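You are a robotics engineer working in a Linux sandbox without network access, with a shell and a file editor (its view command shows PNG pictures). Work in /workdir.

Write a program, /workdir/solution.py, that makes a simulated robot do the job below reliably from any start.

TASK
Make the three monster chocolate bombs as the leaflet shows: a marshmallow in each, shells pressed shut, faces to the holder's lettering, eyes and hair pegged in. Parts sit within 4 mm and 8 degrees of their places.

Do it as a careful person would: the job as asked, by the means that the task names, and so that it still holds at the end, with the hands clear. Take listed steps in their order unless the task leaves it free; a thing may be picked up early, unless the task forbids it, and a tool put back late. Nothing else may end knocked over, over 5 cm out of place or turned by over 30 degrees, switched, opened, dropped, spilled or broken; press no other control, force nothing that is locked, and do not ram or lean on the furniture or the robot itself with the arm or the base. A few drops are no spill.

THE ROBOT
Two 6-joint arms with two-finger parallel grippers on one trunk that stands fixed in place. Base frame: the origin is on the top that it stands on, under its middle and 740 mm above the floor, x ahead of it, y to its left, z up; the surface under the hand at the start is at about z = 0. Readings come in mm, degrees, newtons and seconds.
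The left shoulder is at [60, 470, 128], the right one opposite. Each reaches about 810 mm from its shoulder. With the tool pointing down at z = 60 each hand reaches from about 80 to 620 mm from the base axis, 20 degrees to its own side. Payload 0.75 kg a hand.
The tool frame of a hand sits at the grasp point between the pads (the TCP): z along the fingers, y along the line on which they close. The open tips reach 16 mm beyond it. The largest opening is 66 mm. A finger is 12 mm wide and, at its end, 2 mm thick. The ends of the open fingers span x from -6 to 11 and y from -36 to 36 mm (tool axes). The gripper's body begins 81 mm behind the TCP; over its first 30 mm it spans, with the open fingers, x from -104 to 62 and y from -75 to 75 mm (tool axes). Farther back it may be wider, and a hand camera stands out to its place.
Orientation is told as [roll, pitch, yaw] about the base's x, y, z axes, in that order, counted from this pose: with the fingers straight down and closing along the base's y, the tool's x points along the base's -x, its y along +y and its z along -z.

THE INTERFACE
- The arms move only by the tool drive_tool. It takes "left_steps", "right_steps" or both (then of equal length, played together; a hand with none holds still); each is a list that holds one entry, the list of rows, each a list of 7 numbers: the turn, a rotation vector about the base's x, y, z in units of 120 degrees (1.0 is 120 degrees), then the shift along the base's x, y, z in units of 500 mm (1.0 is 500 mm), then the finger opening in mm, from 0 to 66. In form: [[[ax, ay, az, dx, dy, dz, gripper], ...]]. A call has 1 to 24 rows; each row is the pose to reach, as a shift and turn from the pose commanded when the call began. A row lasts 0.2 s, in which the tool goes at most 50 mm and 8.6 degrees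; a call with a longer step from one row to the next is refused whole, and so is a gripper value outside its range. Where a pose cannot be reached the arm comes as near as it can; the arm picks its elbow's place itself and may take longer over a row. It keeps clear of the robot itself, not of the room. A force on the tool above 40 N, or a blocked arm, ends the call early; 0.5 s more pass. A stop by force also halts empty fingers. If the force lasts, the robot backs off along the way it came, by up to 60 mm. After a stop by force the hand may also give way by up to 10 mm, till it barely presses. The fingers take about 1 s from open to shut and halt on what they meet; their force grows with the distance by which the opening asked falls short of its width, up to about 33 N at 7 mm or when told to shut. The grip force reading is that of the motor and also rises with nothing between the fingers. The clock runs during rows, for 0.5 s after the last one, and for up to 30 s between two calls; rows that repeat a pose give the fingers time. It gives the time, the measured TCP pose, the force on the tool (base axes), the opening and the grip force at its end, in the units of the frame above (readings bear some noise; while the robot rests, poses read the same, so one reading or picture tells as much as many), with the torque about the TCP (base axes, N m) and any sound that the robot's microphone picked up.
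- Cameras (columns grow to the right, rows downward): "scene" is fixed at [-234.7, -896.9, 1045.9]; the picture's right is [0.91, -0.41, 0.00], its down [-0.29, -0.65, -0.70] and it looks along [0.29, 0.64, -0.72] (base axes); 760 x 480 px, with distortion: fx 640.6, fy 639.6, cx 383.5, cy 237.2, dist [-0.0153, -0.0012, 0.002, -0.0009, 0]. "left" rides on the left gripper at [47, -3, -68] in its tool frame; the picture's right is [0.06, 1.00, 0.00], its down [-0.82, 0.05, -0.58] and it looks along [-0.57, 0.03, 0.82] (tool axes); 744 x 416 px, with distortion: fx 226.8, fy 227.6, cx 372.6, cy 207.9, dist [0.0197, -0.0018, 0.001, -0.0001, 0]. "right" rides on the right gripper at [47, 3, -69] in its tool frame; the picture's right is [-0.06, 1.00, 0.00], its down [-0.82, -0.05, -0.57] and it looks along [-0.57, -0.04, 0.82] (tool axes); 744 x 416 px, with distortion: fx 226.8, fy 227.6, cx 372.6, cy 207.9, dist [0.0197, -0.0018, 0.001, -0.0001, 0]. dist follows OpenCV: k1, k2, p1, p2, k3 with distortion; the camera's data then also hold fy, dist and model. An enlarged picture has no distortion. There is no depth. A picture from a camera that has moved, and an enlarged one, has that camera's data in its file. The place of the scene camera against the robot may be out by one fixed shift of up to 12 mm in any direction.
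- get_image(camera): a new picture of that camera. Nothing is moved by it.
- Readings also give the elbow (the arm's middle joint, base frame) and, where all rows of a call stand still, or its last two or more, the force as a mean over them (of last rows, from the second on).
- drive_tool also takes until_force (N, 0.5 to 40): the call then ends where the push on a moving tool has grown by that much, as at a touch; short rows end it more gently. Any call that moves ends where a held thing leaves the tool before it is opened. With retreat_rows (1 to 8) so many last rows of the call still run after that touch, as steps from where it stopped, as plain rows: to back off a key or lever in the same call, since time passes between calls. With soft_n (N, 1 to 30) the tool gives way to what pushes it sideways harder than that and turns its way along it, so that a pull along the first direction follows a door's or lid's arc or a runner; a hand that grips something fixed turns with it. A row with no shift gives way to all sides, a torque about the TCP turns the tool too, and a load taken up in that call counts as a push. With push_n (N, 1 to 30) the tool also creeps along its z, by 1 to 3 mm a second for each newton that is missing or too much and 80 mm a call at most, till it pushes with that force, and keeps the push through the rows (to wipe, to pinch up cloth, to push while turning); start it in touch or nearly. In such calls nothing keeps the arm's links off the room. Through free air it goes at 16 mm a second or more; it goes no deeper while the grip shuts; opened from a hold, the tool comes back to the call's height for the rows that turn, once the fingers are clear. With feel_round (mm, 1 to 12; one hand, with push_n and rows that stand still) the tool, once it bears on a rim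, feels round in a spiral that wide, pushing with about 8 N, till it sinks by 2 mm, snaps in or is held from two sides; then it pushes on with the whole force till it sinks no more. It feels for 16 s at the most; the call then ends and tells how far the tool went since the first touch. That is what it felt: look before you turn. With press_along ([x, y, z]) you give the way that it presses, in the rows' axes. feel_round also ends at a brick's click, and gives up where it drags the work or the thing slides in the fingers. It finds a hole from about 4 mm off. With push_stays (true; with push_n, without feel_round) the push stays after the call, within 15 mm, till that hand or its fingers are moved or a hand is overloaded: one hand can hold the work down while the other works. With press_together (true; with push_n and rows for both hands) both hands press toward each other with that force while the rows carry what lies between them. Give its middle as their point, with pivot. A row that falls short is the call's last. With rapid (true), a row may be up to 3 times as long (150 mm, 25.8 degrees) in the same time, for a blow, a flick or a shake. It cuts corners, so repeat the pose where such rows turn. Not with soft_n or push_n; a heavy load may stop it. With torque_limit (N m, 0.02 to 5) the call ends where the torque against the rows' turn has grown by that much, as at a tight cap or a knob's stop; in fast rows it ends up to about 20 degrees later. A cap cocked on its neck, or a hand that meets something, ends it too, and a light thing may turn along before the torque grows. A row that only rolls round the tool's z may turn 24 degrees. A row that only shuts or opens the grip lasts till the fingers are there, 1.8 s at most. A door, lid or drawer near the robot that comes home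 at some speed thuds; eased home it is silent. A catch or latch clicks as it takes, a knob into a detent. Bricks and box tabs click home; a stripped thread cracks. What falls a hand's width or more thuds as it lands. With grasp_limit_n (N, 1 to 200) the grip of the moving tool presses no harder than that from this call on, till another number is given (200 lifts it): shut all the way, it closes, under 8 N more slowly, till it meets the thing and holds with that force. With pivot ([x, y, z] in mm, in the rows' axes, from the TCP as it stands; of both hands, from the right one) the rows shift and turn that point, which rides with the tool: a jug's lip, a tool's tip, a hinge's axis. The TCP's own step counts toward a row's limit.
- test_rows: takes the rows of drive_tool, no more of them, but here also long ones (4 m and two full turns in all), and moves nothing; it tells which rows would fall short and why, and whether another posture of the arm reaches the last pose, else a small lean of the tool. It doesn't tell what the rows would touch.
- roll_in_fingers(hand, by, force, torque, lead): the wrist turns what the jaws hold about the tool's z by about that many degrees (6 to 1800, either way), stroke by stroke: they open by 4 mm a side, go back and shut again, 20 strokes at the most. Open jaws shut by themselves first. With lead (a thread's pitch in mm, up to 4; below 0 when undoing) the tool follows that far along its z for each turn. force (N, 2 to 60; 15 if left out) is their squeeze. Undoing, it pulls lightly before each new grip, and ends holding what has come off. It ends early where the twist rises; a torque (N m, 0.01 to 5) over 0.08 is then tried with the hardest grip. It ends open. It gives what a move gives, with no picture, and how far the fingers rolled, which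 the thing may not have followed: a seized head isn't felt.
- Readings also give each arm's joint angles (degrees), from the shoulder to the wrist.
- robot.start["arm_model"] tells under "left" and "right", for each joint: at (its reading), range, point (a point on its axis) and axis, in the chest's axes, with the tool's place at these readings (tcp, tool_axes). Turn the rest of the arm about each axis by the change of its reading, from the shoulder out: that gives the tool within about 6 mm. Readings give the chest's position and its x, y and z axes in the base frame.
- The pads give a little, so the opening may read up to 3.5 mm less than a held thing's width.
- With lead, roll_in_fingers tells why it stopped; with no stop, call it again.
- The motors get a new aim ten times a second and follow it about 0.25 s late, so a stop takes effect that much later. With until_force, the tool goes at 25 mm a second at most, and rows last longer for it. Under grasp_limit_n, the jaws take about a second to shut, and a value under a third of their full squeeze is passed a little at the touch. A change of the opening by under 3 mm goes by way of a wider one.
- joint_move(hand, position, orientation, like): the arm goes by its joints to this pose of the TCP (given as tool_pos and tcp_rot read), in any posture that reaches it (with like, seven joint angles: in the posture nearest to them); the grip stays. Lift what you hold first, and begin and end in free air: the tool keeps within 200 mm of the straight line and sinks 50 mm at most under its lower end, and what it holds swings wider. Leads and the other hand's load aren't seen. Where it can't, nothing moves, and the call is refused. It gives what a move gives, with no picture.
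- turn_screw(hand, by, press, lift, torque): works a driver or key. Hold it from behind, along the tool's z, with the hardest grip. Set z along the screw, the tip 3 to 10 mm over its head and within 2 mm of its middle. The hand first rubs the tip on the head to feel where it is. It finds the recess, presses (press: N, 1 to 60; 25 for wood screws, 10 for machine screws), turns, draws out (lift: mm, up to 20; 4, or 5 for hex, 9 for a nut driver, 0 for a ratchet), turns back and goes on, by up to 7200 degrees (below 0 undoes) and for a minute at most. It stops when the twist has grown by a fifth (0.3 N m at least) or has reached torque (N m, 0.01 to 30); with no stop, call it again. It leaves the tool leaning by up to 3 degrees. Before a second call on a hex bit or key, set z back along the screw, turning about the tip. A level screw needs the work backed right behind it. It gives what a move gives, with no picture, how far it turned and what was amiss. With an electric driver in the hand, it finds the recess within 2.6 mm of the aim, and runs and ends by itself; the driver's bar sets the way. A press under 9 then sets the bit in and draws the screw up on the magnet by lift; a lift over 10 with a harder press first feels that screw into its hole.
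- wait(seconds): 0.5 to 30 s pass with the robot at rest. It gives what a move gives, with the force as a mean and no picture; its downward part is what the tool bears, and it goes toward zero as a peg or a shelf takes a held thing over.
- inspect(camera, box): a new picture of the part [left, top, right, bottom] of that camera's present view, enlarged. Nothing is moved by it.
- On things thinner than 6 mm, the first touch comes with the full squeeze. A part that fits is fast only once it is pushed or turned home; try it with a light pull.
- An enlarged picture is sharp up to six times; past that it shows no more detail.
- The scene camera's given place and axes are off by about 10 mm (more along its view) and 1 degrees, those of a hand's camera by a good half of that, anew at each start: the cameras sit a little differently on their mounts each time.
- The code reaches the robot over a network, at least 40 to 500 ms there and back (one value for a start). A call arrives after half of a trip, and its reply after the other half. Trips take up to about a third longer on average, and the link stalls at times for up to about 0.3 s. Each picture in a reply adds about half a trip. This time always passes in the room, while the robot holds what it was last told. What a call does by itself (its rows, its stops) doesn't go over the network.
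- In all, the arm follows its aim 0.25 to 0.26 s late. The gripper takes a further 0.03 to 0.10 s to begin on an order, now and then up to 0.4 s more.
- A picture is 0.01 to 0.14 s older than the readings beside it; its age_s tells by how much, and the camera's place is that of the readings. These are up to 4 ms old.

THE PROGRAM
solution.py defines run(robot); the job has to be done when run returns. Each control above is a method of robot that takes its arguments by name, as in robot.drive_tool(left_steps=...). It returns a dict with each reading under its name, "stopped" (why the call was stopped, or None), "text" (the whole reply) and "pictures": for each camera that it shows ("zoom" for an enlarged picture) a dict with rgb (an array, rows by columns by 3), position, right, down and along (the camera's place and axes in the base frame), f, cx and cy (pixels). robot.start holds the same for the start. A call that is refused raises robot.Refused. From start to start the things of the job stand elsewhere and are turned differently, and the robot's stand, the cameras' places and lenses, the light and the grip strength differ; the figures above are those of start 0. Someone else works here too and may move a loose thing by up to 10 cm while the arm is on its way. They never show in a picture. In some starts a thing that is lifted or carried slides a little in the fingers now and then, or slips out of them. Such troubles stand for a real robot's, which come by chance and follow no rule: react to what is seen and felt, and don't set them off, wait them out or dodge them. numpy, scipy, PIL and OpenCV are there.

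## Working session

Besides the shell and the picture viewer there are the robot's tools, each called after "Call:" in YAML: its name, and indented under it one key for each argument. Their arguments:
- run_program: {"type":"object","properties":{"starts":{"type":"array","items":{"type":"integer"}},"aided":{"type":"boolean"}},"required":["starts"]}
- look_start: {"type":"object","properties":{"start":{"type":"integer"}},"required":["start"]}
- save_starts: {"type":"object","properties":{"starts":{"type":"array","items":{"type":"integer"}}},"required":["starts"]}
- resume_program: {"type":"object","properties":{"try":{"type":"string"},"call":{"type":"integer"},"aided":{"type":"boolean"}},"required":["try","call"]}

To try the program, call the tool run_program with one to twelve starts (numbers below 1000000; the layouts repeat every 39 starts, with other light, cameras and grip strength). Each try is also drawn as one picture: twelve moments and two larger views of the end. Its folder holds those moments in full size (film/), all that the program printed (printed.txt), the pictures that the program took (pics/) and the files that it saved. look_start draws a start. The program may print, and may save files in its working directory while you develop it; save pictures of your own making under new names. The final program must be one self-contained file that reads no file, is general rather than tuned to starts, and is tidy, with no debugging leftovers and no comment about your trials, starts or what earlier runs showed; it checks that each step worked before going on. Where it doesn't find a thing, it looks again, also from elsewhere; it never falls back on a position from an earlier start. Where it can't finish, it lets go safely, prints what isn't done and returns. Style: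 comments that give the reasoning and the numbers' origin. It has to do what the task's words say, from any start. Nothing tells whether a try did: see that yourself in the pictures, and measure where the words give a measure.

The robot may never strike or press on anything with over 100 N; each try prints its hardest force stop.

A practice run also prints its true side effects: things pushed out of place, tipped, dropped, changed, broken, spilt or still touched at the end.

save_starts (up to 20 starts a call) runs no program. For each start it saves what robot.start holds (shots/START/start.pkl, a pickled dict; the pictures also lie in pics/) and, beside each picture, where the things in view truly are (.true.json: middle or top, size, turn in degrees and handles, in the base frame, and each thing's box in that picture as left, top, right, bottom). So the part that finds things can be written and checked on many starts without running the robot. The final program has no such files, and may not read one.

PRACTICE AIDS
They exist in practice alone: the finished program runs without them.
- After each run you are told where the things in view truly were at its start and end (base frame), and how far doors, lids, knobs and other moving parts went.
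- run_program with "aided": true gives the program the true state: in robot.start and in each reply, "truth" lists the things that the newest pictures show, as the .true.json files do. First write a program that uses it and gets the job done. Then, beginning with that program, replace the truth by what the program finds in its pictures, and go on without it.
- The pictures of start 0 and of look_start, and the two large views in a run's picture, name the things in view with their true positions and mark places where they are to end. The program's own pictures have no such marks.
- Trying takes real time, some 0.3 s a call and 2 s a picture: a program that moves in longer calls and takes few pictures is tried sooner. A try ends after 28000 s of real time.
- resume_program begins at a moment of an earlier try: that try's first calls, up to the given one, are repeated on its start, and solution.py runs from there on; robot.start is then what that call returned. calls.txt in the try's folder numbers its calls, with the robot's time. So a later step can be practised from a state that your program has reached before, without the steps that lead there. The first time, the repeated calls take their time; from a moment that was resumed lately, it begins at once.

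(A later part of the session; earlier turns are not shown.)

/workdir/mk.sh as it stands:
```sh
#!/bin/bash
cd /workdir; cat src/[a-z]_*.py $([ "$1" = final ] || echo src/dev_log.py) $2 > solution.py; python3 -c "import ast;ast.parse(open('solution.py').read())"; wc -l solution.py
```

```bash
cd /workdir && ./mk.sh final && python3 -c "import solution; print('ok')" && (python3 -m pyflakes solution.py 2>&1 | head); sed -n 1,520p solution.py
```

```text
2252 solution.py
ok
python3.13: No module named pyflakes
"""Builds three monster chocolate bombs with two soft arms and their hand cameras.

Lengths are in mm, angles in degrees, forces in N. A pose is a 4 x 4 matrix in the base frame.
"""
from collections import namedtuple
from contextlib import suppress

import cv2
import numpy as np
from scipy.optimize import least_squares, linear_sum_assignment
from scipy.spatial.transform import Rotation

X, Y, Z = np.eye(3)


class Trouble(Exception):
    """A step did not work out; the caller may look again and retry it."""


# ---------------------------------------------------------------- geometry

def norm(v):
    return np.linalg.norm(v, axis=-1)


def unit(v):
    return np.asarray(v, float) / np.maximum(norm(v), 1e-9)[..., None]


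def angle(a, b):
    return np.degrees(np.arccos(np.clip((unit(a) * unit(b)).sum(-1), -1, 1)))


def wrap(degrees):
    return (degrees + 180) % 360 - 180


def shift(p):
    """The pose(s) that only move by p."""
    p = np.asarray(p, float)
    T = np.broadcast_to(np.eye(4), p.shape[:-1] + (4, 4)).copy()
    T[..., :3, 3] = p
    return T


def turn(axis, degrees=1.0):
    """The pose(s) that only turn, by the rotation vector axis * degrees."""
    v = np.radians(np.asarray(degrees, float)[..., None] * axis)
    T = shift(0 * v)
    T[..., :3, :3] = Rotation.from_rotvec(v.reshape(-1, 3)).as_matrix().reshape(v.shape + (3,))
    return T


def inverse(T):
    return np.linalg.inv(T)


def place(T):
    return T[..., :3, 3]


def axis_of(T):
    return T[..., :3, 2]


def apply(T, points):
    """Points (n x 3) given in the frame(s) T, told in the outer frame."""
    return np.asarray(points, float) @ np.swapaxes(T[..., :3, :3], -1, -2) + T[..., None, :3, 3]


def rotation_between(A, B):
    return Rotation.from_matrix(B[..., :3, :3] @ np.swapaxes(A[..., :3, :3], -1, -2)).as_rotvec(degrees=True)


def twist_between(A, B):
    return np.r_[place(B) - place(A), rotation_between(A, B)]


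def leverage(levers, normals):
    """How far points move along their normals per mm of shift and per degree of turn."""
    return np.c_[normals, np.radians(np.cross(levers, normals))]


def nudged(T, twist):
    """T moved by twist[:3] and turned about its own origin by twist[3:], both in base axes."""
    return shift(place(T) + twist[:3]) @ turn(twist[3:]) @ shift(-place(T)) @ T


def tipped_to(T, direction):
    """T turned about its origin, the shortest way, till its z runs along direction."""
    hinge = np.cross(axis_of(T), direction)
    hinge = unit(hinge) if norm(hinge) > 1e-6 else T[:3, 0]
    return nudged(T, np.r_[0, 0, 0, hinge * angle(axis_of(T), direction)])


def heading(v):
    return np.degrees(np.arctan2(v[..., 1], v[..., 0]))


def downward(yaw, pitch=0.0):
    """Tool turn with the fingers down; a positive pitch swings the camera over them."""
    return turn(Z, yaw) @ turn(Y, np.add(pitch, 180))


def ring(radius, height, count=48, centre=(0, 0)):
    a = np.arange(count) * 2 * np.pi / count
    return np.c_[centre[0] + radius * np.cos(a), centre[1] + radius * np.sin(a), np.full(count, height)]


def grid(*axes):
    return np.stack(np.meshgrid(*axes, indexing='ij'), -1).reshape(-1, len(axes)).astype(float)


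# ---------------------------------------------------------------- the arms

# Link lengths as robot.start["arm_model"] gives them.
UPPER_ARM = np.array([59.5, 0, 300])
FOREARM = 300.0
WRIST_TO_TCP = 199.85
# Joint ranges less room for lag; elbow and wrist also stay off their stretched positions.
JOINT_LOW = np.array([-150, -98, 25, -120, 14, -166])
JOINT_HIGH = np.array([150, 65, 165, 120, 120, 166])
# Measured on the arm: degrees that a joint yields per N m, and that friction holds it back.
COMPLIANCE = np.array([0.6, 0.2, 0.2, 1.0, 0.8, 1.0])
FRICTION = np.array([0.2, 0.5, 0.42, 0.13, 0.17, 0.3])
SAG_SHARE = 0.7
OPEN = 66.0
# Friction alone shows as up to 4 N in the upward force of a free descent; this much is a touch.
TOUCH = 6.0
# The middle of the fingers' ends in the tool frame, as the hand camera shows them.
TIP = np.array([3.5, 0, 16.0])


class Chain:
    """Kinematics of one arm. A posture is its six joint angles; the third of the seven read is fixed."""

    def __init__(self, hand):
        self.side = -1 if hand == 'left' else 1
        self.base = shift([60.0, -470.0 * self.side, 128.0])

    def frames(self, q):
        """The frames of the six joints and of the tool, for one or many postures."""
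        q = np.moveaxis(np.asarray(q, float), -1, 0)
        steps = (self.base @ turn(Z, self.side * q[0]), turn(Y, q[1]),
                 shift(UPPER_ARM) @ turn(Y, q[2]), shift(FOREARM * Z) @ turn(Z, self.side * q[3]),
                 turn(Y, q[4]), turn(Z, self.side * q[5]), shift(WRIST_TO_TCP * Z))
        frames = [steps[0]]
        for step in steps[1:]:
            frames.append(frames[-1] @ step)
        return frames

    def forward(self, q):
        return self.frames(q)[-1]

    def solve(self, T):
        """The elbow-up posture(s) for tool pose(s) T; NaN where out of reach."""
        T = inverse(self.base) @ T
        wrist = place(T) - WRIST_TO_TCP * axis_of(T)
        span, upper = norm(wrist), norm(UPPER_ARM)
        waist, slope = heading(wrist), angle(wrist, Z)
        with np.errstate(invalid='ignore'):
            at_shoulder = np.degrees(np.arccos((upper**2 + span**2 - FOREARM**2) / (2 * upper * span)))
            at_wrist = np.degrees(np.arccos((FOREARM**2 + span**2 - upper**2) / (2 * FOREARM * span)))
        lift, fore = slope - at_shoulder - angle(UPPER_ARM, Z), slope + at_wrist
        M = turn(Y, -np.nan_to_num(fore)) @ turn(Z, -waist) @ T
        return np.stack([self.side * waist, lift, fore - lift, self.side * heading(axis_of(M)),
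                         angle(axis_of(M), Z), self.side * heading(M[..., 2, :2] * [-1, 1])], -1)

    def leeway(self, q):
        """Degrees to the nearest joint limit; below 0 where the posture is not to be had."""
        return np.nan_to_num(np.minimum(q - JOINT_LOW, JOINT_HIGH - q).min(-1), nan=-99)

    def jacobian(self, q, point=None):
        """Shift of a point (default: the TCP) and turn of the tool per degree of each joint."""
        frames = self.frames(q)
        point = place(frames[-1]) if point is None else point
        axes = np.array([F[:3, 1] if j in (1, 2, 4) else self.side * F[:3, 2] for j, F in enumerate(frames[:6])])
        levers = point - np.array([place(F) for F in frames[:6]])
        return np.c_[np.radians(np.cross(axes, levers)), axes].T

    def give(self, q, point, force):
        """Degrees by which each joint yields to a force at a point."""
        return COMPLIANCE * (np.degrees(self.jacobian(q, point)[:3].T) @ force) / 1000

    def sag(self, q):
        """Yield under the weights of upper arm, forearm and hand (N, fitted to the readings)."""
        frames = self.frames(q)
        weights = ((1, 0.7 * UPPER_ARM, 8), (2, 170 * Z, 8.3), (5, [-15, 0, 75], 8.8))
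        return SAG_SHARE * sum(self.give(q, apply(frames[j], [at])[0], -weight * Z) * (np.arange(6) <= j)
                               for j, at, weight in weights)


class Arm(Chain):
    """The true arm, with moves that allow for its sag and friction.

    self.told is the arm that the readings describe; the true one differs by its joints' zero
    errors, the place of its base and the mount of its camera, which are all calibrated.
    """

    def __init__(self, robot, hand):
        super().__init__(hand)
        self.robot, self.hand, self.told = robot, hand, Chain(hand)
        self.zero_error = np.zeros(6)
        self.take(robot.start)
        self.told_mount = inverse(self.told.forward(self.read)) @ camera_pose(robot.start['pictures'][hand])
        self.mount = self.finger_mount = self.told_mount
        self.opening = float(np.clip(self.gap, 0, OPEN))
        self.aim = self.read - self.sag(self.read)
        self.bias, self.lead = np.zeros((2, 6))
        self.snapped = False
        self.lens = robot.start['pictures'][hand]

    def take(self, reply):
        """Keep the readings. The TCP's place is read finer than the joints, so it refines them."""
        q = np.delete(reply[self.hand + '_joint angles'], 2)
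        J = self.told.jacobian(q)[:3]
        miss = reply[self.hand + '_tool_pos'] - place(self.told.forward(q))
        self.read = q + J.T @ np.linalg.solve(J @ J.T + np.eye(3), miss)
        self.gap = reply[self.hand + '_finger_gap']
        self.force = np.array(reply.get(self.hand + '_mean force') or reply[self.hand + '_contact_force'])

    @property
    def joints(self):
        return self.read + self.zero_error

    @property
    def pose(self):
        return self.forward(self.joints)

    @property
    def tip(self):
        return apply(self.pose, [TIP])[0]

    @property
    def touching(self):
        return self.force[2] > TOUCH

    def send(self, aims, opening=None, **options):
        """Drive through postures of the motors' aim, 24 rows a call, and listen for a snap."""
        self.opening = self.opening if opening is None else float(np.clip(opening, 0, OPEN))
        for first in range(0, len(aims), 24):
            start, poses = self.told.forward(self.aim), self.told.forward(aims[first:first + 24])
            rows = np.c_[rotation_between(start, poses) / 120, (place(poses) - place(start)) / 500,
                         np.full(len(poses), self.opening)]
            try:
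                reply = self.robot.drive_tool(**{self.hand + '_steps': [rows.tolist()]}, **options)
            except self.robot.Refused as refusal:
                raise Trouble(f'a move was refused: {refusal}') from refusal
            self.take(reply)
            self.snapped |= any(line.startswith('heard') and 'snap' in line for line in reply['text'].splitlines())
            # After a stop the robot takes the measured pose as its aim.
            self.aim = self.read.copy() if reply['stopped'] else np.array(aims[first:first + 24][-1])
            if reply['stopped']:
                raise Trouble(reply['stopped'])
            if 'out of reach' in reply['text']:
                # The robot's aim has stayed where the arm got to.
                self.aim = self.read - self.sag(self.read) + self.bias + self.lead
                raise Trouble(f'the {self.hand} arm fell short of a pose')

    def rows_through(self, aims, pace):
        """Rows from the present aim through these aims, easing in and out.

        At pace 1 a row goes 46 mm or 8 degrees, just inside what the robot accepts.
        """
        corners = np.array([self.aim, *aims])
        fine = np.concatenate([np.linspace(a, b, 24) for a, b in zip(corners, corners[1:])])
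        poses = self.forward(fine)
        steps = np.maximum(norm(np.diff(place(poses), axis=0)) / 46,
                           norm(rotation_between(poses[:-1], poses[1:])) / 8)
        along = np.r_[0, np.cumsum(steps + 1e-9)] / pace
        count = int(np.ceil(along[-1]))
        speeds = np.r_[0.5, np.ones(count - 1), 0.5, 0.2] if along[-1] > 0.6 else np.ones(1)
        stations = np.cumsum(speeds) / speeds.sum() * along[-1]
        return np.array([np.interp(stations, along, column) for column in fine.T]).T

    def drive(self, postures, opening=None, pace=1.0, push=None):
        """Go through true postures. push is the force with which the fingertips are to bear down.

        Each joint is aimed ahead by its sag and by its friction in the direction it is to go.
        What is left over after a free move is learnt as a bias for the next one.
        """
        before, aims = self.read, []
        lead = np.clip(self.aim - self.read + self.sag(self.read) - self.bias, -FRICTION, FRICTION)
        for q in np.array(postures) - self.zero_error:
            travel = q - before
            lead = np.clip(lead + 12 * FRICTION * travel, -FRICTION, FRICTION)
            aims.append(q - self.sag(q) + lead + self.bias)
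            before = q
        if push:
            aims[-1] = aims[-1] + self.give(postures[-1], self.tip, -push * Z)
        rows, self.lead = self.rows_through(aims, pace), lead
        self.send(np.r_[rows, np.tile(rows[-1], (1 if push is None else 2, 1))], opening)
        if push is None and not self.touching:
            lag = self.aim - self.read + self.sag(self.read) - self.bias
            expected = np.where(abs(travel) > 0.2, lead, np.clip(lag, -FRICTION, FRICTION))
            bias = self.bias + 0.75 * (lag - expected)
            # No joint is off by more than 3 degrees; any excess is an error in the aim as kept here.
            self.bias = np.clip(bias, -3, 3)
            self.aim = self.aim - (bias - self.bias)

    def reach(self, T):
        q = self.solve(T)
        if self.leeway(q) < -4:
            raise Trouble(f"a place is out of the {self.hand} arm's reach")
        return q

    def posture_near(self, T):
        """The posture for a tool pose close by, sparing the joints that move least exactly.

        Waist and roll make no short moves, and shoulder and elbow no short ones back. The other
        joints make up for them at the fingertips, at the price of a slight turn.
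        """
        q = self.reach(T)
        back = (q - self.joints) * self.lead < 0
        still = (abs(q - self.joints) < 0.8) & [True, back[1], back[2], False, False, True]
        J = self.jacobian(q, apply(T, [TIP])[0]) * np.array([1, 1, 1, 0.3, 0.3, 0.3])[:, None]
        change = np.where(still, self.joints - q, 0)
        change[~still] = np.linalg.lstsq(J[:, ~still], -J @ change, rcond=None)[0]
        return q + change

    def miss(self, T):
        return apply(T, [TIP])[0] - self.tip

    def above(self, T):
        return -self.miss(T)[2]

    def nudge(self, miss):
        """Make good a sideways miss of the fingertips with the wrist alone, which has the least friction."""
        wrist = [3, 4]
        J = self.jacobian(self.joints, self.tip)[:2, wrist]
        change = np.zeros(6)
        change[wrist] = np.clip(np.linalg.solve(J.T @ J + 0.3 * np.eye(2), J.T @ miss[:2]), -1.5, 1.5)
        turned = change * self.lead < 0
        ahead = np.where(turned, np.clip(6 * change, -1, 1) * FRICTION, 0)
        self.lead = self.lead + 2 * ahead
        self.send([self.aim + change + ahead] * 2)

    def descend(self, T, tolerance):
        """Come down onto a pose in ever shorter steps, each making good the last one's error.

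        The first step ends straight down, so that all joints have taken up their friction in
        the right sense. A touch ends the descent.
        """
        self.drive([self.reach(shift(height * Z) @ T) for height in (25, 12.5)], pace=0.45)
        for height in (4.5, 0, 0):
            if not self.touching and self.above(T) > height + 1.3:
                self.drive([self.posture_near(shift(height * Z) @ T)], pace=0.12)
        for _ in range(4):
            if not self.touching and norm(self.miss(T)[:2]) > tolerance:
                self.nudge(self.miss(T))
        if self.touching:
            self.ease()

    def bear_down(self, T, force):
        """Go down to a pose and up to 5 mm past it, till the hand bears with this force or a snap is heard."""
        push = 0
        for _ in range(12):
            height = self.above(T)
            if self.force[2] > force or push > force + 9 or height < -5 or self.snapped:
                break
            self.drive([self.posture_near(shift((height - np.clip(height, 0, 4)) * Z) @ T)], pace=0.1, push=push)
            push += 3 * (height - self.above(T) < 1.5)
        if self.touching:
            self.ease()

    def ease(self):
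        """Stop pressing on whatever the hand touches."""
        self.drive([self.joints], pace=0.2, push=0)

    def grip(self, opening, **options):
        """Move only the fingers."""
        self.send([self.aim] * 3, opening, **options)


def camera_pose(picture):
    T = shift(picture['position'])
    T[:3, :3] = Rotation.from_matrix(np.transpose([picture[k] for k in ('right', 'down', 'along')])).as_matrix()
    return T


# ---------------------------------------------------------------- pictures and edges

# Channels are weighted sums of log R, G, B, so brightness and colour cast only add a constant.
LIGHT = (0.33, 0.34, 0.33)
DARK = (-0.33, -0.34, -0.33)
WHITE = (1.4, 0, -0.4)
BLUE = (-1, 0, 1)
WARM = (1, 0, -1)
TINTS = {'green': (-1, 2, -1), 'orange': WARM, 'purple': (1, -2, 1)}
# A white part is lighter than the ground where lit and darker where shaded, so any change counts.
ANY = ((0.58, 0, 0), (0, 0.58, 0), (0, 0, 0.58))
LOG_SCALE = 4096


def step_between(inner, outer, channel):
    return norm(inner - outer) if channel is ANY else inner - outer


def finger_section(back, gap):
    """Corners of the +y finger's cross-section, so far behind its 9.8 x 1.4 end, in the tool frame."""
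    return TIP + np.array([[x, gap / 2 + y, -back] for x in (4.9 + 0.204 * back, -4.9 - 0.363 * back)
                           for y in (0.103 * back, 1.43 + 0.444 * back)])


def sample(image, pixels, method=cv2.INTER_LINEAR):
    """Values of an image at an array of pixel positions; 0 outside it."""
    flat = np.clip(pixels, -9, 9999).astype(np.float32).reshape(-1, 2)
    padded = np.r_[flat, np.zeros((-len(flat) % 256 + 256, 2), np.float32)].reshape(-1, 256, 2)
    values = cv2.remap(image, padded, None, method)
    return values.reshape((-1,) + image.shape[2:])[:len(flat)].reshape(pixels.shape[:-1] + image.shape[2:])


class View:
    """A hand camera's picture, free of distortion, and the place that it was taken from."""

    def __init__(self, picture, arm):
        self.rgb, self.f = picture['rgb'], picture['f']
        self.centre = np.array([picture['cx'], picture['cy']])
        self.filled = np.pad(np.ones(np.subtract(self.rgb.shape[:2], 4), np.uint8), 2)
        if 'dist' in picture:
            lens, ideal = (np.array([[self.f, 0, picture['cx']], [0, fy, picture['cy']], [0, 0, 1]])
                           for fy in (picture['fy'], self.f))
            self.rgb, self.filled = (cv2.undistort(image, lens, np.array(picture['dist']), None, ideal)
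                                     for image in (self.rgb, self.filled))
        # Free fingers stand where they were told to, which is surer than their reading.
        self.arm, self.gap = arm, arm.opening if abs(arm.gap - arm.opening) < 1.2 else arm.gap
        # The camera's place tells how the arm has crept since its joints were read.
        creep = twist_between(arm.told.forward(arm.read), camera_pose(picture) @ inverse(arm.told_mount))
        self.read = arm.read + np.linalg.lstsq(arm.told.jacobian(arm.read), creep, rcond=0.005)[0]
        self.develop()
        self.locate()

    def develop(self):
        """Keep the logarithms of the smoothed colours, as short integers to save memory."""
        smooth = cv2.GaussianBlur(self.rgb.astype(np.float32), (0, 0), 0.6 + self.f / 1500)
        self.logs = np.int16(np.log(smooth + 8) * LOG_SCALE)

    def locate(self):
        """Apply the arm's present calibration, and mask what its fingers hide."""
        self.tool = self.arm.forward(self.read + self.arm.zero_error)
        self.pose = self.tool @ self.arm.mount
        self.clear = self.filled.copy()
        # Behind its taper a finger swells toward the camera.
        root = grid([-30, 21], self.gap / 2 + np.array([3, 24]), [-36])
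        knuckle = grid([-30, 31], self.gap / 2 + np.array([3, 60]), [-48, -62])
        for side in (1, -1):
            for piece in (np.r_[finger_section(0, self.gap), finger_section(48, self.gap)],
                          np.r_[finger_section(40, self.gap), root], np.r_[root, knuckle]):
                self.hide(apply(self.tool, piece * [1, side, 1]), 0.5)

    def hide(self, points, margin):
        """Mask the outline of a convex thing, widened by so many mm."""
        outline = cv2.convexHull(np.clip(self.project(points), -9999, 9999).astype(np.int32))
        cv2.fillConvexPoly(self.clear, outline, 0)
        cv2.polylines(self.clear, [outline], True, 0, int(2 * margin * self.f / 90) + 2)

    def channel(self, weights, pixels=None):
        """A channel of the whole picture, or its values at these pixels."""
        logs = self.logs if pixels is None else sample(self.logs, pixels)
        return np.float32(logs) @ (np.float32(weights) / LOG_SCALE)

    def local(self, points):
        return (points - place(self.pose)) @ self.pose[:3, :3]

    def project(self, points):
        local = self.local(np.asarray(points, float))
        return local[..., :2] / np.maximum(local[..., 2:], 2) * self.f + self.centre

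    def sees(self, points):
        return sample(self.clear, self.project(points), cv2.INTER_NEAREST) > 0

    def values(self, weights, points):
        return self.channel(weights, self.project(points))


class Edges:
    """Model points, each paired with the edge that a picture shows nearest to it.

    An edge and the camera span a plane, on which the model point ought to lie. planes holds
    their normals in the camera's frame, so a misfit comes out in mm at the thing itself.
    """

    def __init__(self, view, T, points, outward, weights, channel, reach, mask=None):
        world = apply(T, points)
        pixels, depth = view.project(world), np.maximum(view.local(world)[:, 2], 2)
        spacing = np.maximum(reach * view.f / depth / 8, 0.5 + view.f / 2000)
        stations = np.arange(-10, 11)
        lines = pixels[:, None] + (spacing[:, None] * stations)[..., None] * outward[:, None]
        beside = (outward[:, ::-1] * [1, -1])[:, None] * (1 + view.f / 1000)
        profile = sum(view.channel(channel, lines + k * beside) for k in (-1, 0, 1)) / 3
        shown = sample(view.clear if mask is None else mask, lines, cv2.INTER_NEAREST) > 0
        drop = step_between(profile[:, :-2], profile[:, 2:], channel) * shown[:, :-2] * shown[:, 2:]
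        peak = (drop[:, 1:-1] >= drop[:, :-2]) & (drop[:, 1:-1] >= drop[:, 2:])
        nearness = np.exp(-0.5 * (stations[2:-2] * (spacing * depth / view.f)[:, None] / (0.7 * reach)) ** 2)
        best = np.argmax(np.sqrt(np.maximum(drop[:, 1:-1], 0)) * peak * nearness, 1)
        before, at, after = (drop[np.arange(len(best)), best + k] for k in range(3))
        offset = best - 8 + np.clip((before - after) / np.minimum(2 * (before - 2 * at + after), -1e-9), -0.5, 0.5)
        found = (pixels + (offset * spacing)[:, None] * outward - view.centre) / view.f
        planes = np.c_[outward, -(outward * found).sum(1)]
        keep = shown[:, 8:13].all(1) & (depth > 15)
        self.view, self.points, self.planes = view, points[keep], unit(planes[keep])
        self.worth = weights[keep]
        # A step of 2 % in the channel is grain; from 8 % on it is a sure edge.
        self.weights = self.worth * np.clip((at[keep] - 0.02) / 0.06, 0, 1)

    def misfit(self, T, camera=None):
        camera = self.view.pose if camera is None else camera
        return (((apply(T, self.points) - place(camera)) @ camera[:3, :3]) * self.planes).sum(1)


def along_line(view, T, line, spacing):
    """Evenly spaced points of a model's polyline, with its left-hand normals in the picture."""
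    pixels = view.project(apply(T, line))
    length = np.r_[0, np.cumsum(norm(np.diff(line, axis=0)) + 1e-9)]
    stations = np.arange(spacing / 2, length[-1], spacing)
    piece = np.searchsorted(length, stations) - 1
    points = np.array([np.interp(stations, length, column) for column in line.T]).T
    return points, unit(np.diff(pixels, axis=0))[piece][:, ::-1] * [1, -1]
```

Call:
run_program:
  starts: [182,183,184,185,186,187,188,189,190,191]

```text
start 182: the program ran to its end; ended at 1245 s after 695 calls; force stops 0; side effects: none; picture: runs/050_start182/film.png
truly, at the start (base frame, mm): case holder middle [290.0, 8.0, 26.0], turned -90.0 degrees; green bottom shell middle [364.0, 389.0, 24.0], turned 81.0 degrees; large marshmallow middle [393.0, 3.0, 22.0], turned -22.0 degrees; pegged candy eye middle [123.0, 79.0, 9.0], turned -90.0 degrees; pegged candy eye middle [369.0, -314.0, 21.0], turned -139.0 degrees; hair tuft middle [434.0, 28.0, 24.0], turned 159.0 degrees; orange bottom shell middle [105.0, 228.0, 12.0], turned -137.0 degrees; large marshmallow middle [204.0, -377.0, 22.0], turned 176.0 degrees; pegged candy eye middle [430.0, -33.0, 21.0], turned -156.0 degrees; pegged candy eye middle [427.0, -102.0, 21.0], turned 114.0 degrees; hair tuft middle [224.0, -156.0, 19.0], turned -1.0 degrees; purple bottom shell middle [364.0, 238.0, 24.0], turned 4.0 degrees; large marshmallow middle [445.0, -328.0, 22.0], turned 42.0 degrees; pegged candy eye middle [288.0, -147.0, 21.0], turned 165.0 degrees; pegged candy eye middle [412.0, -147.0, 21.0], turned -151.0 degrees; hair tuft middle [109.0, -199.0, 12.0], turned 80.0 degrees
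truly, at the end (base frame, mm): case holder middle [290.0, 8.0, 26.0], turned -90.0 degrees; green bottom shell middle [290.0, 94.0, 38.0], turned 78.0 degrees; pegged candy eye middle [285.0, 85.0, 78.0], turned -27.0 degrees; pegged candy eye middle [285.0, 17.0, 78.0], turned -125.0 degrees; hair tuft middle [303.0, 94.0, 81.0], turned -2.0 degrees; orange bottom shell middle [289.0, 7.0, 38.0], turned -129.0 degrees; pegged candy eye middle [286.0, 104.0, 78.0], turned -160.0 degrees; pegged candy eye middle [284.0, -2.0, 78.0], turned 42.0 degrees; hair tuft middle [304.0, -75.0, 81.0], turned 6.0 degrees; purple bottom shell middle [290.0, -75.0, 38.0], turned 1.0 degrees; pegged candy eye middle [287.0, -65.0, 78.0], turned 153.0 degrees; pegged candy eye middle [287.0, -84.0, 78.0], turned -99.0 degrees; hair tuft middle [302.0, 7.0, 81.0], turned -142.0 degrees; green face shell middle [290.0, 94.0, 60.0], turned -92.0 degrees; orange face shell middle [289.0, 7.0, 60.0], turned -91.0 degrees; purple face shell middle [290.0, -75.0, 60.0], turned -90.0 degrees
Trouble: the green bottom shell is no longer where it was
Trouble: stopped in row 8 (left hand): the held thing left the tool; the commanded pose is now the measured one
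All three bombs are made.

start 183: the program ran to its end; ended at 1206 s after 654 calls; force stops 0; side effects: none; picture: runs/050_start183/film.png
truly, at the start (base frame, mm): case holder middle [290.0, 8.0, 26.0], turned -90.0 degrees; green bottom shell middle [392.0, 50.0, 24.0], turned 122.0 degrees; large marshmallow middle [293.0, -346.0, 22.0], turned -103.0 degrees; pegged candy eye middle [126.0, 8.0, 9.0], turned 81.0 degrees; pegged candy eye middle [217.0, -118.0, 21.0], turned -150.0 degrees; hair tuft middle [432.0, -185.0, 24.0], turned 95.0 degrees; orange bottom shell middle [328.0, 280.0, 24.0], turned -100.0 degrees; large marshmallow middle [180.0, -43.0, 22.0], turned 88.0 degrees; pegged candy eye middle [124.0, -157.0, 9.0], turned -16.0 degrees; pegged candy eye middle [340.0, -448.0, 7.0], turned -150.0 degrees; hair tuft middle [148.0, -225.0, 24.0], turned -132.0 degrees; purple bottom shell middle [149.0, 182.0, 24.0], turned -91.0 degrees; large marshmallow middle [433.0, -362.0, 22.0], turned -161.0 degrees; pegged candy eye middle [155.0, -105.0, 21.0], turned 130.0 degrees; pegged candy eye middle [450.0, -256.0, 21.0], turned 169.0 degrees; hair tuft middle [379.0, -33.0, 24.0], turned -87.0 degrees
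truly, at the end (base frame, mm): case holder middle [290.0, 8.0, 26.0], turned -90.0 degrees; green bottom shell middle [290.0, 93.0, 38.0], turned 121.0 degrees; pegged candy eye middle [286.0, 103.0, 78.0], turned 4.0 degrees; pegged candy eye middle [285.0, 16.0, 78.0], turned -133.0 degrees; hair tuft middle [302.0, 6.0, 81.0], turned -52.0 degrees; orange bottom shell middle [289.0, 7.0, 38.0], turned -88.0 degrees; pegged candy eye middle [285.0, -88.0, 78.0], turned 34.0 degrees; pegged candy eye middle [285.0, -69.0, 78.0], turned -130.0 degrees; hair tuft middle [303.0, -79.0, 81.0], turned -88.0 degrees; purple bottom shell middle [289.0, -78.0, 38.0], turned -92.0 degrees; pegged candy eye middle [285.0, 84.0, 78.0], turned 177.0 degrees; pegged candy eye middle [285.0, -2.0, 78.0], turned 107.0 degrees; hair tuft middle [303.0, 93.0, 81.0], turned 112.0 degrees; green face shell middle [290.0, 93.0, 60.0], turned -92.0 degrees; orange face shell middle [289.0, 7.0, 60.0], turned -91.0 degrees; purple face shell middle [289.0, -78.0, 60.0], turned -90.0 degrees
Trouble: the orange bottom shell is no longer where it was
All three bombs are made.

start 184: the program ran to its end; ended at 1131 s after 632 calls; force stops 0; side effects: none; picture: runs/050_start184/film.png
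truly, at the start (base frame, mm): case holder middle [340.0, 8.0, 26.0], turned -90.0 degrees; green bottom shell middle [171.0, 225.0, 17.0], turned 93.0 degrees; large marshmallow middle [238.0, -338.0, 22.0], turned 158.0 degrees; pegged candy eye middle [447.0, -4.0, 21.0], turned -95.0 degrees; hair tuft middle [172.0, -197.0, 12.0], turned -3.0 degrees; orange bottom shell middle [236.0, 107.0, 24.0], turned -112.0 degrees; large marshmallow middle [234.0, -101.0, 22.0], turned 169.0 degrees; pegged candy eye middle [491.0, -114.0, 21.0], turned -27.0 degrees; pegged candy eye middle [225.0, -142.0, 21.0], turned 14.0 degrees; hair tuft middle [414.0, -43.0, 24.0], turned -27.0 degrees; purple bottom shell middle [350.0, 317.0, 24.0], turned 52.0 degrees; large marshmallow middle [405.0, -307.0, 22.0], turned 85.0 degrees; pegged candy eye middle [540.0, -229.0, 9.0], turned -97.0 degrees; pegged candy eye middle [459.0, -274.0, 21.0], turned 105.0 degrees; hair tuft middle [421.0, -197.0, 24.0], turned -43.0 degrees; green face shell middle [330.0, 215.0, 29.0], turned -153.0 degrees
truly, at the end (base frame, mm): case holder middle [340.0, 8.0, 26.0], turned -90.0 degrees; green bottom shell middle [339.0, 94.0, 38.0], turned 92.0 degrees; pegged candy eye middle [335.0, 84.0, 78.0], turned -115.0 degrees; pegged candy eye middle [335.0, 103.0, 78.0], turned -154.0 degrees; hair tuft middle [354.0, -77.0, 81.0], turned 179.0 degrees; orange bottom shell middle [340.0, 10.0, 38.0], turned -110.0 degrees; pegged candy eye middle [337.0, 0.0, 78.0], turned 34.0 degrees; pegged candy eye middle [336.0, -68.0, 78.0], turned 20.0 degrees; hair tuft middle [353.0, 93.0, 81.0], turned -105.0 degrees; purple bottom shell middle [340.0, -77.0, 38.0], turned 28.0 degrees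; pegged candy eye middle [336.0, 19.0, 78.0], turned -78.0 degrees; pegged candy eye middle [336.0, -87.0, 78.0], turned 97.0 degrees; hair tuft middle [354.0, 10.0, 81.0], turned -7.0 degrees; green face shell middle [339.0, 94.0, 60.0], turned -90.0 degrees; orange face shell middle [340.0, 10.0, 60.0], turned -89.0 degrees; purple face shell middle [340.0, -77.0, 60.0], turned -89.0 degrees
Trouble: the orange bottom shell is not in the fingers as it was
All three bombs are made.

start 185: the program ran to its end; ended at 1296 s after 691 calls; force stops 0; side effects: none; picture: runs/050_start185/film.png
truly, at the start (base frame, mm): case holder middle [302.0, -69.0, 26.0], turned -6.0 degrees; green bottom shell middle [322.0, 304.0, 24.0], turned 173.0 degrees; large marshmallow middle [417.0, 29.0, 22.0], turned 27.0 degrees; pegged candy eye middle [462.0, -298.0, 21.0], turned -142.0 degrees; pegged candy eye middle [286.0, 40.0, 21.0], turned -14.0 degrees; hair tuft middle [148.0, -158.0, 24.0], turned -13.0 degrees; orange bottom shell middle [410.0, 179.0, 24.0], turned 165.0 degrees; large marshmallow middle [197.0, -160.0, 22.0], turned -156.0 degrees; pegged candy eye middle [154.0, -347.0, 21.0], turned 42.0 degrees; pegged candy eye middle [151.0, 18.0, 21.0], turned 98.0 degrees; hair tuft middle [364.0, -381.0, 24.0], turned 11.0 degrees; purple bottom shell middle [109.0, -46.0, 12.0], turned -13.0 degrees; large marshmallow middle [451.0, -338.0, 22.0], turned 25.0 degrees; pegged candy eye middle [397.0, -453.0, 7.0], turned 171.0 degrees; pegged candy eye middle [394.0, -281.0, 21.0], turned 138.0 degrees; hair tuft middle [160.0, -281.0, 24.0], turned 34.0 degrees
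truly, at the end (base frame, mm): case holder middle [302.0, -69.0, 26.0], turned -6.0 degrees; green bottom shell middle [217.0, -61.0, 38.0], turned 101.0 degrees; pegged candy eye middle [207.0, -65.0, 78.0], turned -81.0 degrees; pegged candy eye middle [292.0, -73.0, 78.0], turned -18.0 degrees; hair tuft middle [218.0, -48.0, 81.0], turned -133.0 degrees; orange bottom shell middle [302.0, -70.0, 38.0], turned -158.0 degrees; pegged candy eye middle [378.0, -82.0, 78.0], turned 25.0 degrees; pegged candy eye middle [226.0, -66.0, 78.0], turned 102.0 degrees; hair tuft middle [303.0, -57.0, 81.0], turned -179.0 degrees; purple bottom shell middle [387.0, -79.0, 38.0], turned -20.0 degrees; pegged candy eye middle [396.0, -85.0, 78.0], turned -162.0 degrees; pegged candy eye middle [311.0, -75.0, 78.0], turned 161.0 degrees; hair tuft middle [388.0, -66.0, 81.0], turned 141.0 degrees; green face shell middle [217.0, -61.0, 60.0], turned -6.0 degrees; orange face shell middle [302.0, -70.0, 60.0], turned -5.0 degrees; purple face shell middle [387.0, -79.0, 60.0], turned -5.0 degrees
Trouble: stopped in row 8 (right hand): the held thing left the tool; the commanded pose is now the measured one
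Trouble: the eye is no longer where it was
All three bombs are made.

start 186: the program ran to its end; ended at 1359 s after 699 calls; force stops 0; side effects: none; picture: runs/050_start186/film.png
truly, at the start (base frame, mm): case holder middle [290.0, 8.0, 26.0], turned -90.0 degrees; green bottom shell middle [162.0, 58.0, 24.0], turned 97.0 degrees; large marshmallow middle [423.0, -148.0, 22.0], turned -17.0 degrees; pegged candy eye middle [158.0, -82.0, 21.0], turned 150.0 degrees; pegged candy eye middle [403.0, 22.0, 21.0], turned -62.0 degrees; hair tuft middle [460.0, -321.0, 24.0], turned 70.0 degrees; orange bottom shell middle [401.0, 315.0, 24.0], turned -75.0 degrees; large marshmallow middle [350.0, -149.0, 22.0], turned -149.0 degrees; pegged candy eye middle [360.0, -202.0, 21.0], turned -36.0 degrees; pegged candy eye middle [418.0, 121.0, 21.0], turned 69.0 degrees; hair tuft middle [441.0, 27.0, 24.0], turned -24.0 degrees; purple bottom shell middle [142.0, 168.0, 24.0], turned -67.0 degrees; large marshmallow middle [482.0, -272.0, 10.0], turned -25.0 degrees; pegged candy eye middle [207.0, -54.0, 21.0], turned -168.0 degrees; pegged candy eye middle [383.0, -390.0, 9.0], turned 142.0 degrees; hair tuft middle [215.0, -331.0, 24.0], turned 104.0 degrees
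truly, at the end (base frame, mm): case holder middle [290.0, 8.0, 26.0], turned -90.0 degrees; green bottom shell middle [290.0, 92.0, 38.0], turned 92.0 degrees; pegged candy eye middle [286.0, -1.0, 78.0], turned -146.0 degrees; pegged candy eye middle [286.0, 83.0, 78.0], turned -87.0 degrees; hair tuft middle [304.0, 7.0, 81.0], turned -167.0 degrees; orange bottom shell middle [290.0, 8.0, 38.0], turned -80.0 degrees; pegged candy eye middle [285.0, -86.0, 78.0], turned 51.0 degrees; pegged candy eye middle [287.0, 18.0, 78.0], turned -177.0 degrees; hair tuft middle [304.0, 92.0, 81.0], turned -121.0 degrees; purple bottom shell middle [289.0, -76.0, 38.0], turned -86.0 degrees; pegged candy eye middle [286.0, 102.0, 78.0], turned -37.0 degrees; pegged candy eye middle [285.0, -67.0, 78.0], turned 161.0 degrees; hair tuft middle [302.0, -76.0, 81.0], turned 124.0 degrees; green face shell middle [290.0, 92.0, 60.0], turned -91.0 degrees; orange face shell middle [290.0, 8.0, 60.0], turned -91.0 degrees; purple face shell middle [289.0, -76.0, 60.0], turned -90.0 degrees
Trouble: the green bottom shell is no longer where it was
Trouble: the marshmallow has moved in its shell
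All three bombs are made.

start 187: the program ran to its end; ended at 1312 s after 635 calls; force stops 0; side effects: none; picture: runs/050_start187/film.png
truly, at the start (base frame, mm): case holder middle [290.0, 8.0, 26.0], turned -90.0 degrees; green bottom shell middle [414.0, 9.0, 24.0], turned 22.0 degrees; large marshmallow middle [421.0, 80.0, 22.0], turned -78.0 degrees; pegged candy eye middle [476.0, -307.0, 9.0], turned -50.0 degrees; pegged candy eye middle [392.0, -121.0, 21.0], turned 15.0 degrees; hair tuft middle [149.0, -346.0, 24.0], turned 123.0 degrees; orange bottom shell middle [166.0, 63.0, 24.0], turned 6.0 degrees; large marshmallow middle [219.0, -324.0, 22.0], turned -100.0 degrees; pegged candy eye middle [460.0, -157.0, 21.0], turned -94.0 degrees; pegged candy eye middle [368.0, -79.0, 21.0], turned 43.0 degrees; hair tuft middle [96.0, -287.0, 12.0], turned 79.0 degrees; purple bottom shell middle [476.0, 293.0, 18.0], turned -14.0 degrees; large marshmallow middle [287.0, -406.0, 11.0], turned 2.0 degrees; pegged candy eye middle [150.0, -121.0, 21.0], turned 94.0 degrees; pegged candy eye middle [115.0, -19.0, 9.0], turned -128.0 degrees; hair tuft middle [155.0, -238.0, 24.0], turned -38.0 degrees
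truly, at the end (base frame, mm): case holder middle [290.0, 8.0, 26.0], turned -90.0 degrees; green bottom shell middle [290.0, 92.0, 38.0], turned 25.0 degrees; pegged candy eye middle [286.0, -87.0, 78.0], turned 22.0 degrees; pegged candy eye middle [287.0, -1.0, 78.0], turned 29.0 degrees; hair tuft middle [304.0, -78.0, 81.0], turned 71.0 degrees; orange bottom shell middle [291.0, 9.0, 38.0], turned 9.0 degrees; pegged candy eye middle [287.0, -68.0, 78.0], turned -143.0 degrees; pegged candy eye middle [286.0, 18.0, 78.0], turned 149.0 degrees; hair tuft middle [303.0, 92.0, 81.0], turned 45.0 degrees; purple bottom shell middle [291.0, -78.0, 38.0], turned -10.0 degrees; pegged candy eye middle [285.0, 82.0, 78.0], turned 91.0 degrees; pegged candy eye middle [285.0, 101.0, 78.0], turned -161.0 degrees; hair tuft middle [304.0, 9.0, 81.0], turned -162.0 degrees; green face shell middle [290.0, 92.0, 60.0], turned -90.0 degrees; orange face shell middle [291.0, 9.0, 60.0], turned -87.0 degrees; purple face shell middle [291.0, -78.0, 60.0], turned -92.0 degrees
Trouble: the marshmallow is no longer where it was
All three bombs are made.

start 188: the program ran to its end; ended at 1233 s after 655 calls; force stops 0; side effects: none; picture: runs/050_start188/film.png
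truly, at the start (base frame, mm): case holder middle [340.0, 8.0, 26.0], turned -90.0 degrees; green bottom shell middle [480.0, 363.0, 24.0], turned -91.0 degrees; large marshmallow middle [248.0, -170.0, 22.0], turned 89.0 degrees; pegged candy eye middle [165.0, 127.0, 7.0], turned 102.0 degrees; pegged candy eye middle [270.0, -335.0, 21.0], turned 39.0 degrees; hair tuft middle [201.0, 90.0, 24.0], turned 86.0 degrees; orange bottom shell middle [468.0, 35.0, 24.0], turned -51.0 degrees; large marshmallow middle [342.0, -344.0, 22.0], turned 15.0 degrees; pegged candy eye middle [480.0, -177.0, 21.0], turned -137.0 degrees; pegged candy eye middle [481.0, -76.0, 21.0], turned -2.0 degrees; hair tuft middle [434.0, -76.0, 24.0], turned -94.0 degrees; purple bottom shell middle [215.0, 194.0, 24.0], turned 64.0 degrees; large marshmallow middle [394.0, -370.0, 22.0], turned -72.0 degrees; pegged candy eye middle [465.0, -107.0, 21.0], turned -116.0 degrees; pegged candy eye middle [315.0, -158.0, 21.0], turned 129.0 degrees; hair tuft middle [405.0, -308.0, 24.0], turned -9.0 degrees
truly, at the end (base frame, mm): case holder middle [340.0, 8.0, 26.0], turned -90.0 degrees; green bottom shell middle [339.0, 93.0, 38.0], turned -96.0 degrees; pegged candy eye middle [336.0, 103.0, 78.0], turned 109.0 degrees; pegged candy eye middle [336.0, -68.0, 78.0], turned -12.0 degrees; hair tuft middle [353.0, 93.0, 81.0], turned -78.0 degrees; orange bottom shell middle [339.0, 8.0, 38.0], turned -54.0 degrees; pegged candy eye middle [335.0, 84.0, 78.0], turned -109.0 degrees; pegged candy eye middle [334.0, 18.0, 78.0], turned 86.0 degrees; hair tuft middle [352.0, 8.0, 81.0], turned -110.0 degrees; purple bottom shell middle [339.0, -78.0, 38.0], turned 57.0 degrees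; pegged candy eye middle [334.0, -1.0, 78.0], turned -56.0 degrees; pegged candy eye middle [336.0, -87.0, 78.0], turned 138.0 degrees; hair tuft middle [353.0, -78.0, 81.0], turned -123.0 degrees; green face shell middle [339.0, 93.0, 60.0], turned -91.0 degrees; orange face shell middle [339.0, 8.0, 60.0], turned -91.0 degrees; purple face shell middle [339.0, -78.0, 60.0], turned -90.0 degrees
Trouble: the orange bottom shell is not in the fingers as it was
Trouble: the marshmallow has moved in its shell
Trouble: the marshmallow has moved in its shell
All three bombs are made.

start 189: the program ran to its end; ended at 1213 s after 634 calls; force stops 0; side effects: none; picture: runs/050_start189/film.png
truly, at the start (base frame, mm): case holder middle [290.0, 8.0, 26.0], turned -90.0 degrees; green bottom shell middle [315.0, 254.0, 24.0], turned 171.0 degrees; large marshmallow middle [328.0, -157.0, 22.0], turned 35.0 degrees; pegged candy eye middle [405.0, -267.0, 21.0], turned -127.0 degrees; pegged candy eye middle [123.0, -242.0, 7.0], turned 90.0 degrees; hair tuft middle [447.0, -199.0, 24.0], turned 89.0 degrees; orange bottom shell middle [304.0, 343.0, 24.0], turned -4.0 degrees; large marshmallow middle [156.0, -313.0, 22.0], turned 108.0 degrees; pegged candy eye middle [451.0, -76.0, 21.0], turned 111.0 degrees; pegged candy eye middle [223.0, -359.0, 21.0], turned -34.0 degrees; hair tuft middle [305.0, -379.0, 24.0], turned -94.0 degrees; purple bottom shell middle [139.0, 47.0, 24.0], turned 84.0 degrees; large marshmallow middle [398.0, -345.0, 22.0], turned 82.0 degrees; pegged candy eye middle [147.0, -111.0, 21.0], turned 35.0 degrees; pegged candy eye middle [212.0, -36.0, 21.0], turned 172.0 degrees; hair tuft middle [250.0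, -321.0, 24.0], turned 170.0 degrees
truly, at the end (base frame, mm): case holder middle [290.0, 8.0, 26.0], turned -90.0 degrees; green bottom shell middle [290.0, 91.0, 38.0], turned 173.0 degrees; pegged candy eye middle [286.0, -1.0, 78.0], turned 21.0 degrees; pegged candy eye middle [284.0, -70.0, 78.0], turned 6.0 degrees; hair tuft middle [302.0, -79.0, 81.0], turned 104.0 degrees; orange bottom shell middle [290.0, 9.0, 38.0], turned -1.0 degrees; pegged candy eye middle [284.0, -88.0, 78.0], turned 121.0 degrees; pegged candy eye middle [286.0, 18.0, 78.0], turned 43.0 degrees; hair tuft middle [304.0, 9.0, 81.0], turned -100.0 degrees; purple bottom shell middle [289.0, -79.0, 38.0], turned 90.0 degrees; pegged candy eye middle [285.0, 101.0, 78.0], turned 70.0 degrees; pegged candy eye middle [286.0, 82.0, 78.0], turned -172.0 degrees; hair tuft middle [303.0, 92.0, 81.0], turned -135.0 degrees; green face shell middle [290.0, 91.0, 60.0], turned -88.0 degrees; orange face shell middle [290.0, 9.0, 60.0], turned -90.0 degrees; purple face shell middle [289.0, -79.0, 60.0], turned -89.0 degrees
Trouble: the place for the hair tuft is not as it was
All three bombs are made.

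start 190: the program ran to its end; ended at 1024 s after 588 calls; force stops 0; side effects: none; picture: runs/050_start190/film.png
truly, at the start (base frame, mm): case holder middle [290.0, 8.0, 26.0], turned -90.0 degrees; green bottom shell middle [272.0, 222.0, 24.0], turned 101.0 degrees; large marshmallow middle [168.0, -227.0, 22.0], turned 18.0 degrees; pegged candy eye middle [179.0, -281.0, 21.0], turned -41.0 degrees; pegged candy eye middle [350.0, -237.0, 21.0], turned -143.0 degrees; hair tuft middle [425.0, -159.0, 24.0], turned -58.0 degrees; orange bottom shell middle [138.0, 82.0, 24.0], turned -169.0 degrees; large marshmallow middle [415.0, -63.0, 22.0], turned 90.0 degrees; pegged candy eye middle [397.0, -340.0, 21.0], turned 37.0 degrees; pegged candy eye middle [354.0, -379.0, 21.0], turned 35.0 degrees; hair tuft middle [461.0, -238.0, 24.0], turned -81.0 degrees; purple bottom shell middle [145.0, -23.0, 24.0], turned 91.0 degrees; large marshmallow middle [153.0, -150.0, 22.0], turned 57.0 degrees; pegged candy eye middle [396.0, -243.0, 21.0], turned -179.0 degrees; pegged candy eye middle [182.0, -349.0, 21.0], turned 128.0 degrees; hair tuft middle [260.0, -332.0, 24.0], turned 19.0 degrees
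truly, at the end (base frame, mm): case holder middle [290.0, 8.0, 26.0], turned -90.0 degrees; green bottom shell middle [289.0, 93.0, 38.0], turned 103.0 degrees; pegged candy eye middle [284.0, 102.0, 78.0], turned -88.0 degrees; pegged candy eye middle [285.0, -67.0, 78.0], turned -33.0 degrees; hair tuft middle [302.0, 93.0, 81.0], turned -157.0 degrees; orange bottom shell middle [291.0, 8.0, 38.0], turned -171.0 degrees; pegged candy eye middle [285.0, -86.0, 78.0], turned 147.0 degrees; pegged candy eye middle [287.0, -2.0, 78.0], turned 143.0 degrees; hair tuft middle [302.0, -76.0, 81.0], turned -17.0 degrees; purple bottom shell middle [289.0, -76.0, 38.0], turned 91.0 degrees; pegged candy eye middle [287.0, 17.0, 78.0], turned -174.0 degrees; pegged candy eye middle [286.0, 83.0, 78.0], turned 18.0 degrees; hair tuft middle [305.0, 7.0, 81.0], turned 44.0 degrees; green face shell middle [289.0, 93.0, 60.0], turned -87.0 degrees; orange face shell middle [291.0, 8.0, 60.0], turned -90.0 degrees; purple face shell middle [289.0, -76.0, 60.0], turned -92.0 degrees
All three bombs are made.

start 191: the program ran to its end; ended at 963 s after 588 calls; force stops 0; side effects: none; picture: runs/050_start191/film.png
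truly, at the start (base frame, mm): case holder middle [290.0, 8.0, 26.0], turned -90.0 degrees; green bottom shell middle [187.0, 56.0, 24.0], turned 14.0 degrees; large marshmallow middle [359.0, -202.0, 22.0], turned -145.0 degrees; pegged candy eye middle [119.0, -23.0, 9.0], turned 89.0 degrees; pegged candy eye middle [330.0, -157.0, 21.0], turned 21.0 degrees; hair tuft middle [285.0, -310.0, 24.0], turned 134.0 degrees; orange bottom shell middle [404.0, 142.0, 24.0], turned -156.0 degrees; large marshmallow middle [377.0, 78.0, 22.0], turned -92.0 degrees; pegged candy eye middle [485.0, -331.0, 9.0], turned -169.0 degrees; pegged candy eye middle [217.0, -349.0, 21.0], turned 17.0 degrees; hair tuft middle [403.0, -123.0, 24.0], turned -53.0 degrees; purple bottom shell middle [105.0, 243.0, 12.0], turned 169.0 degrees; large marshmallow middle [203.0, -152.0, 22.0], turned 126.0 degrees; pegged candy eye middle [352.0, -332.0, 21.0], turned 85.0 degrees; pegged candy eye middle [391.0, -7.0, 21.0], turned -138.0 degrees; hair tuft middle [418.0, -45.0, 24.0], turned -176.0 degrees
truly, at the end (base frame, mm): case holder middle [290.0, 8.0, 26.0], turned -90.0 degrees; green bottom shell middle [289.0, 94.0, 38.0], turned 10.0 degrees; pegged candy eye middle [285.0, 85.0, 78.0], turned 8.0 degrees; pegged candy eye middle [285.0, -3.0, 78.0], turned 150.0 degrees; hair tuft middle [302.0, -78.0, 81.0], turned -152.0 degrees; orange bottom shell middle [289.0, 7.0, 38.0], turned -156.0 degrees; pegged candy eye middle [285.0, -88.0, 78.0], turned -140.0 degrees; pegged candy eye middle [285.0, -69.0, 78.0], turned 84.0 degrees; hair tuft middle [302.0, 7.0, 81.0], turned 136.0 degrees; purple bottom shell middle [289.0, -78.0, 38.0], turned -147.0 degrees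; pegged candy eye middle [284.0, 16.0, 78.0], turned 119.0 degrees; pegged candy eye middle [284.0, 104.0, 78.0], turned -141.0 degrees; hair tuft middle [302.0, 94.0, 81.0], turned 97.0 degrees; green face shell middle [289.0, 94.0, 60.0], turned -88.0 degrees; orange face shell middle [289.0, 7.0, 60.0], turned -87.0 degrees; purple face shell middle [289.0, -78.0, 60.0], turned -89.0 degrees
All three bombs are made.
```

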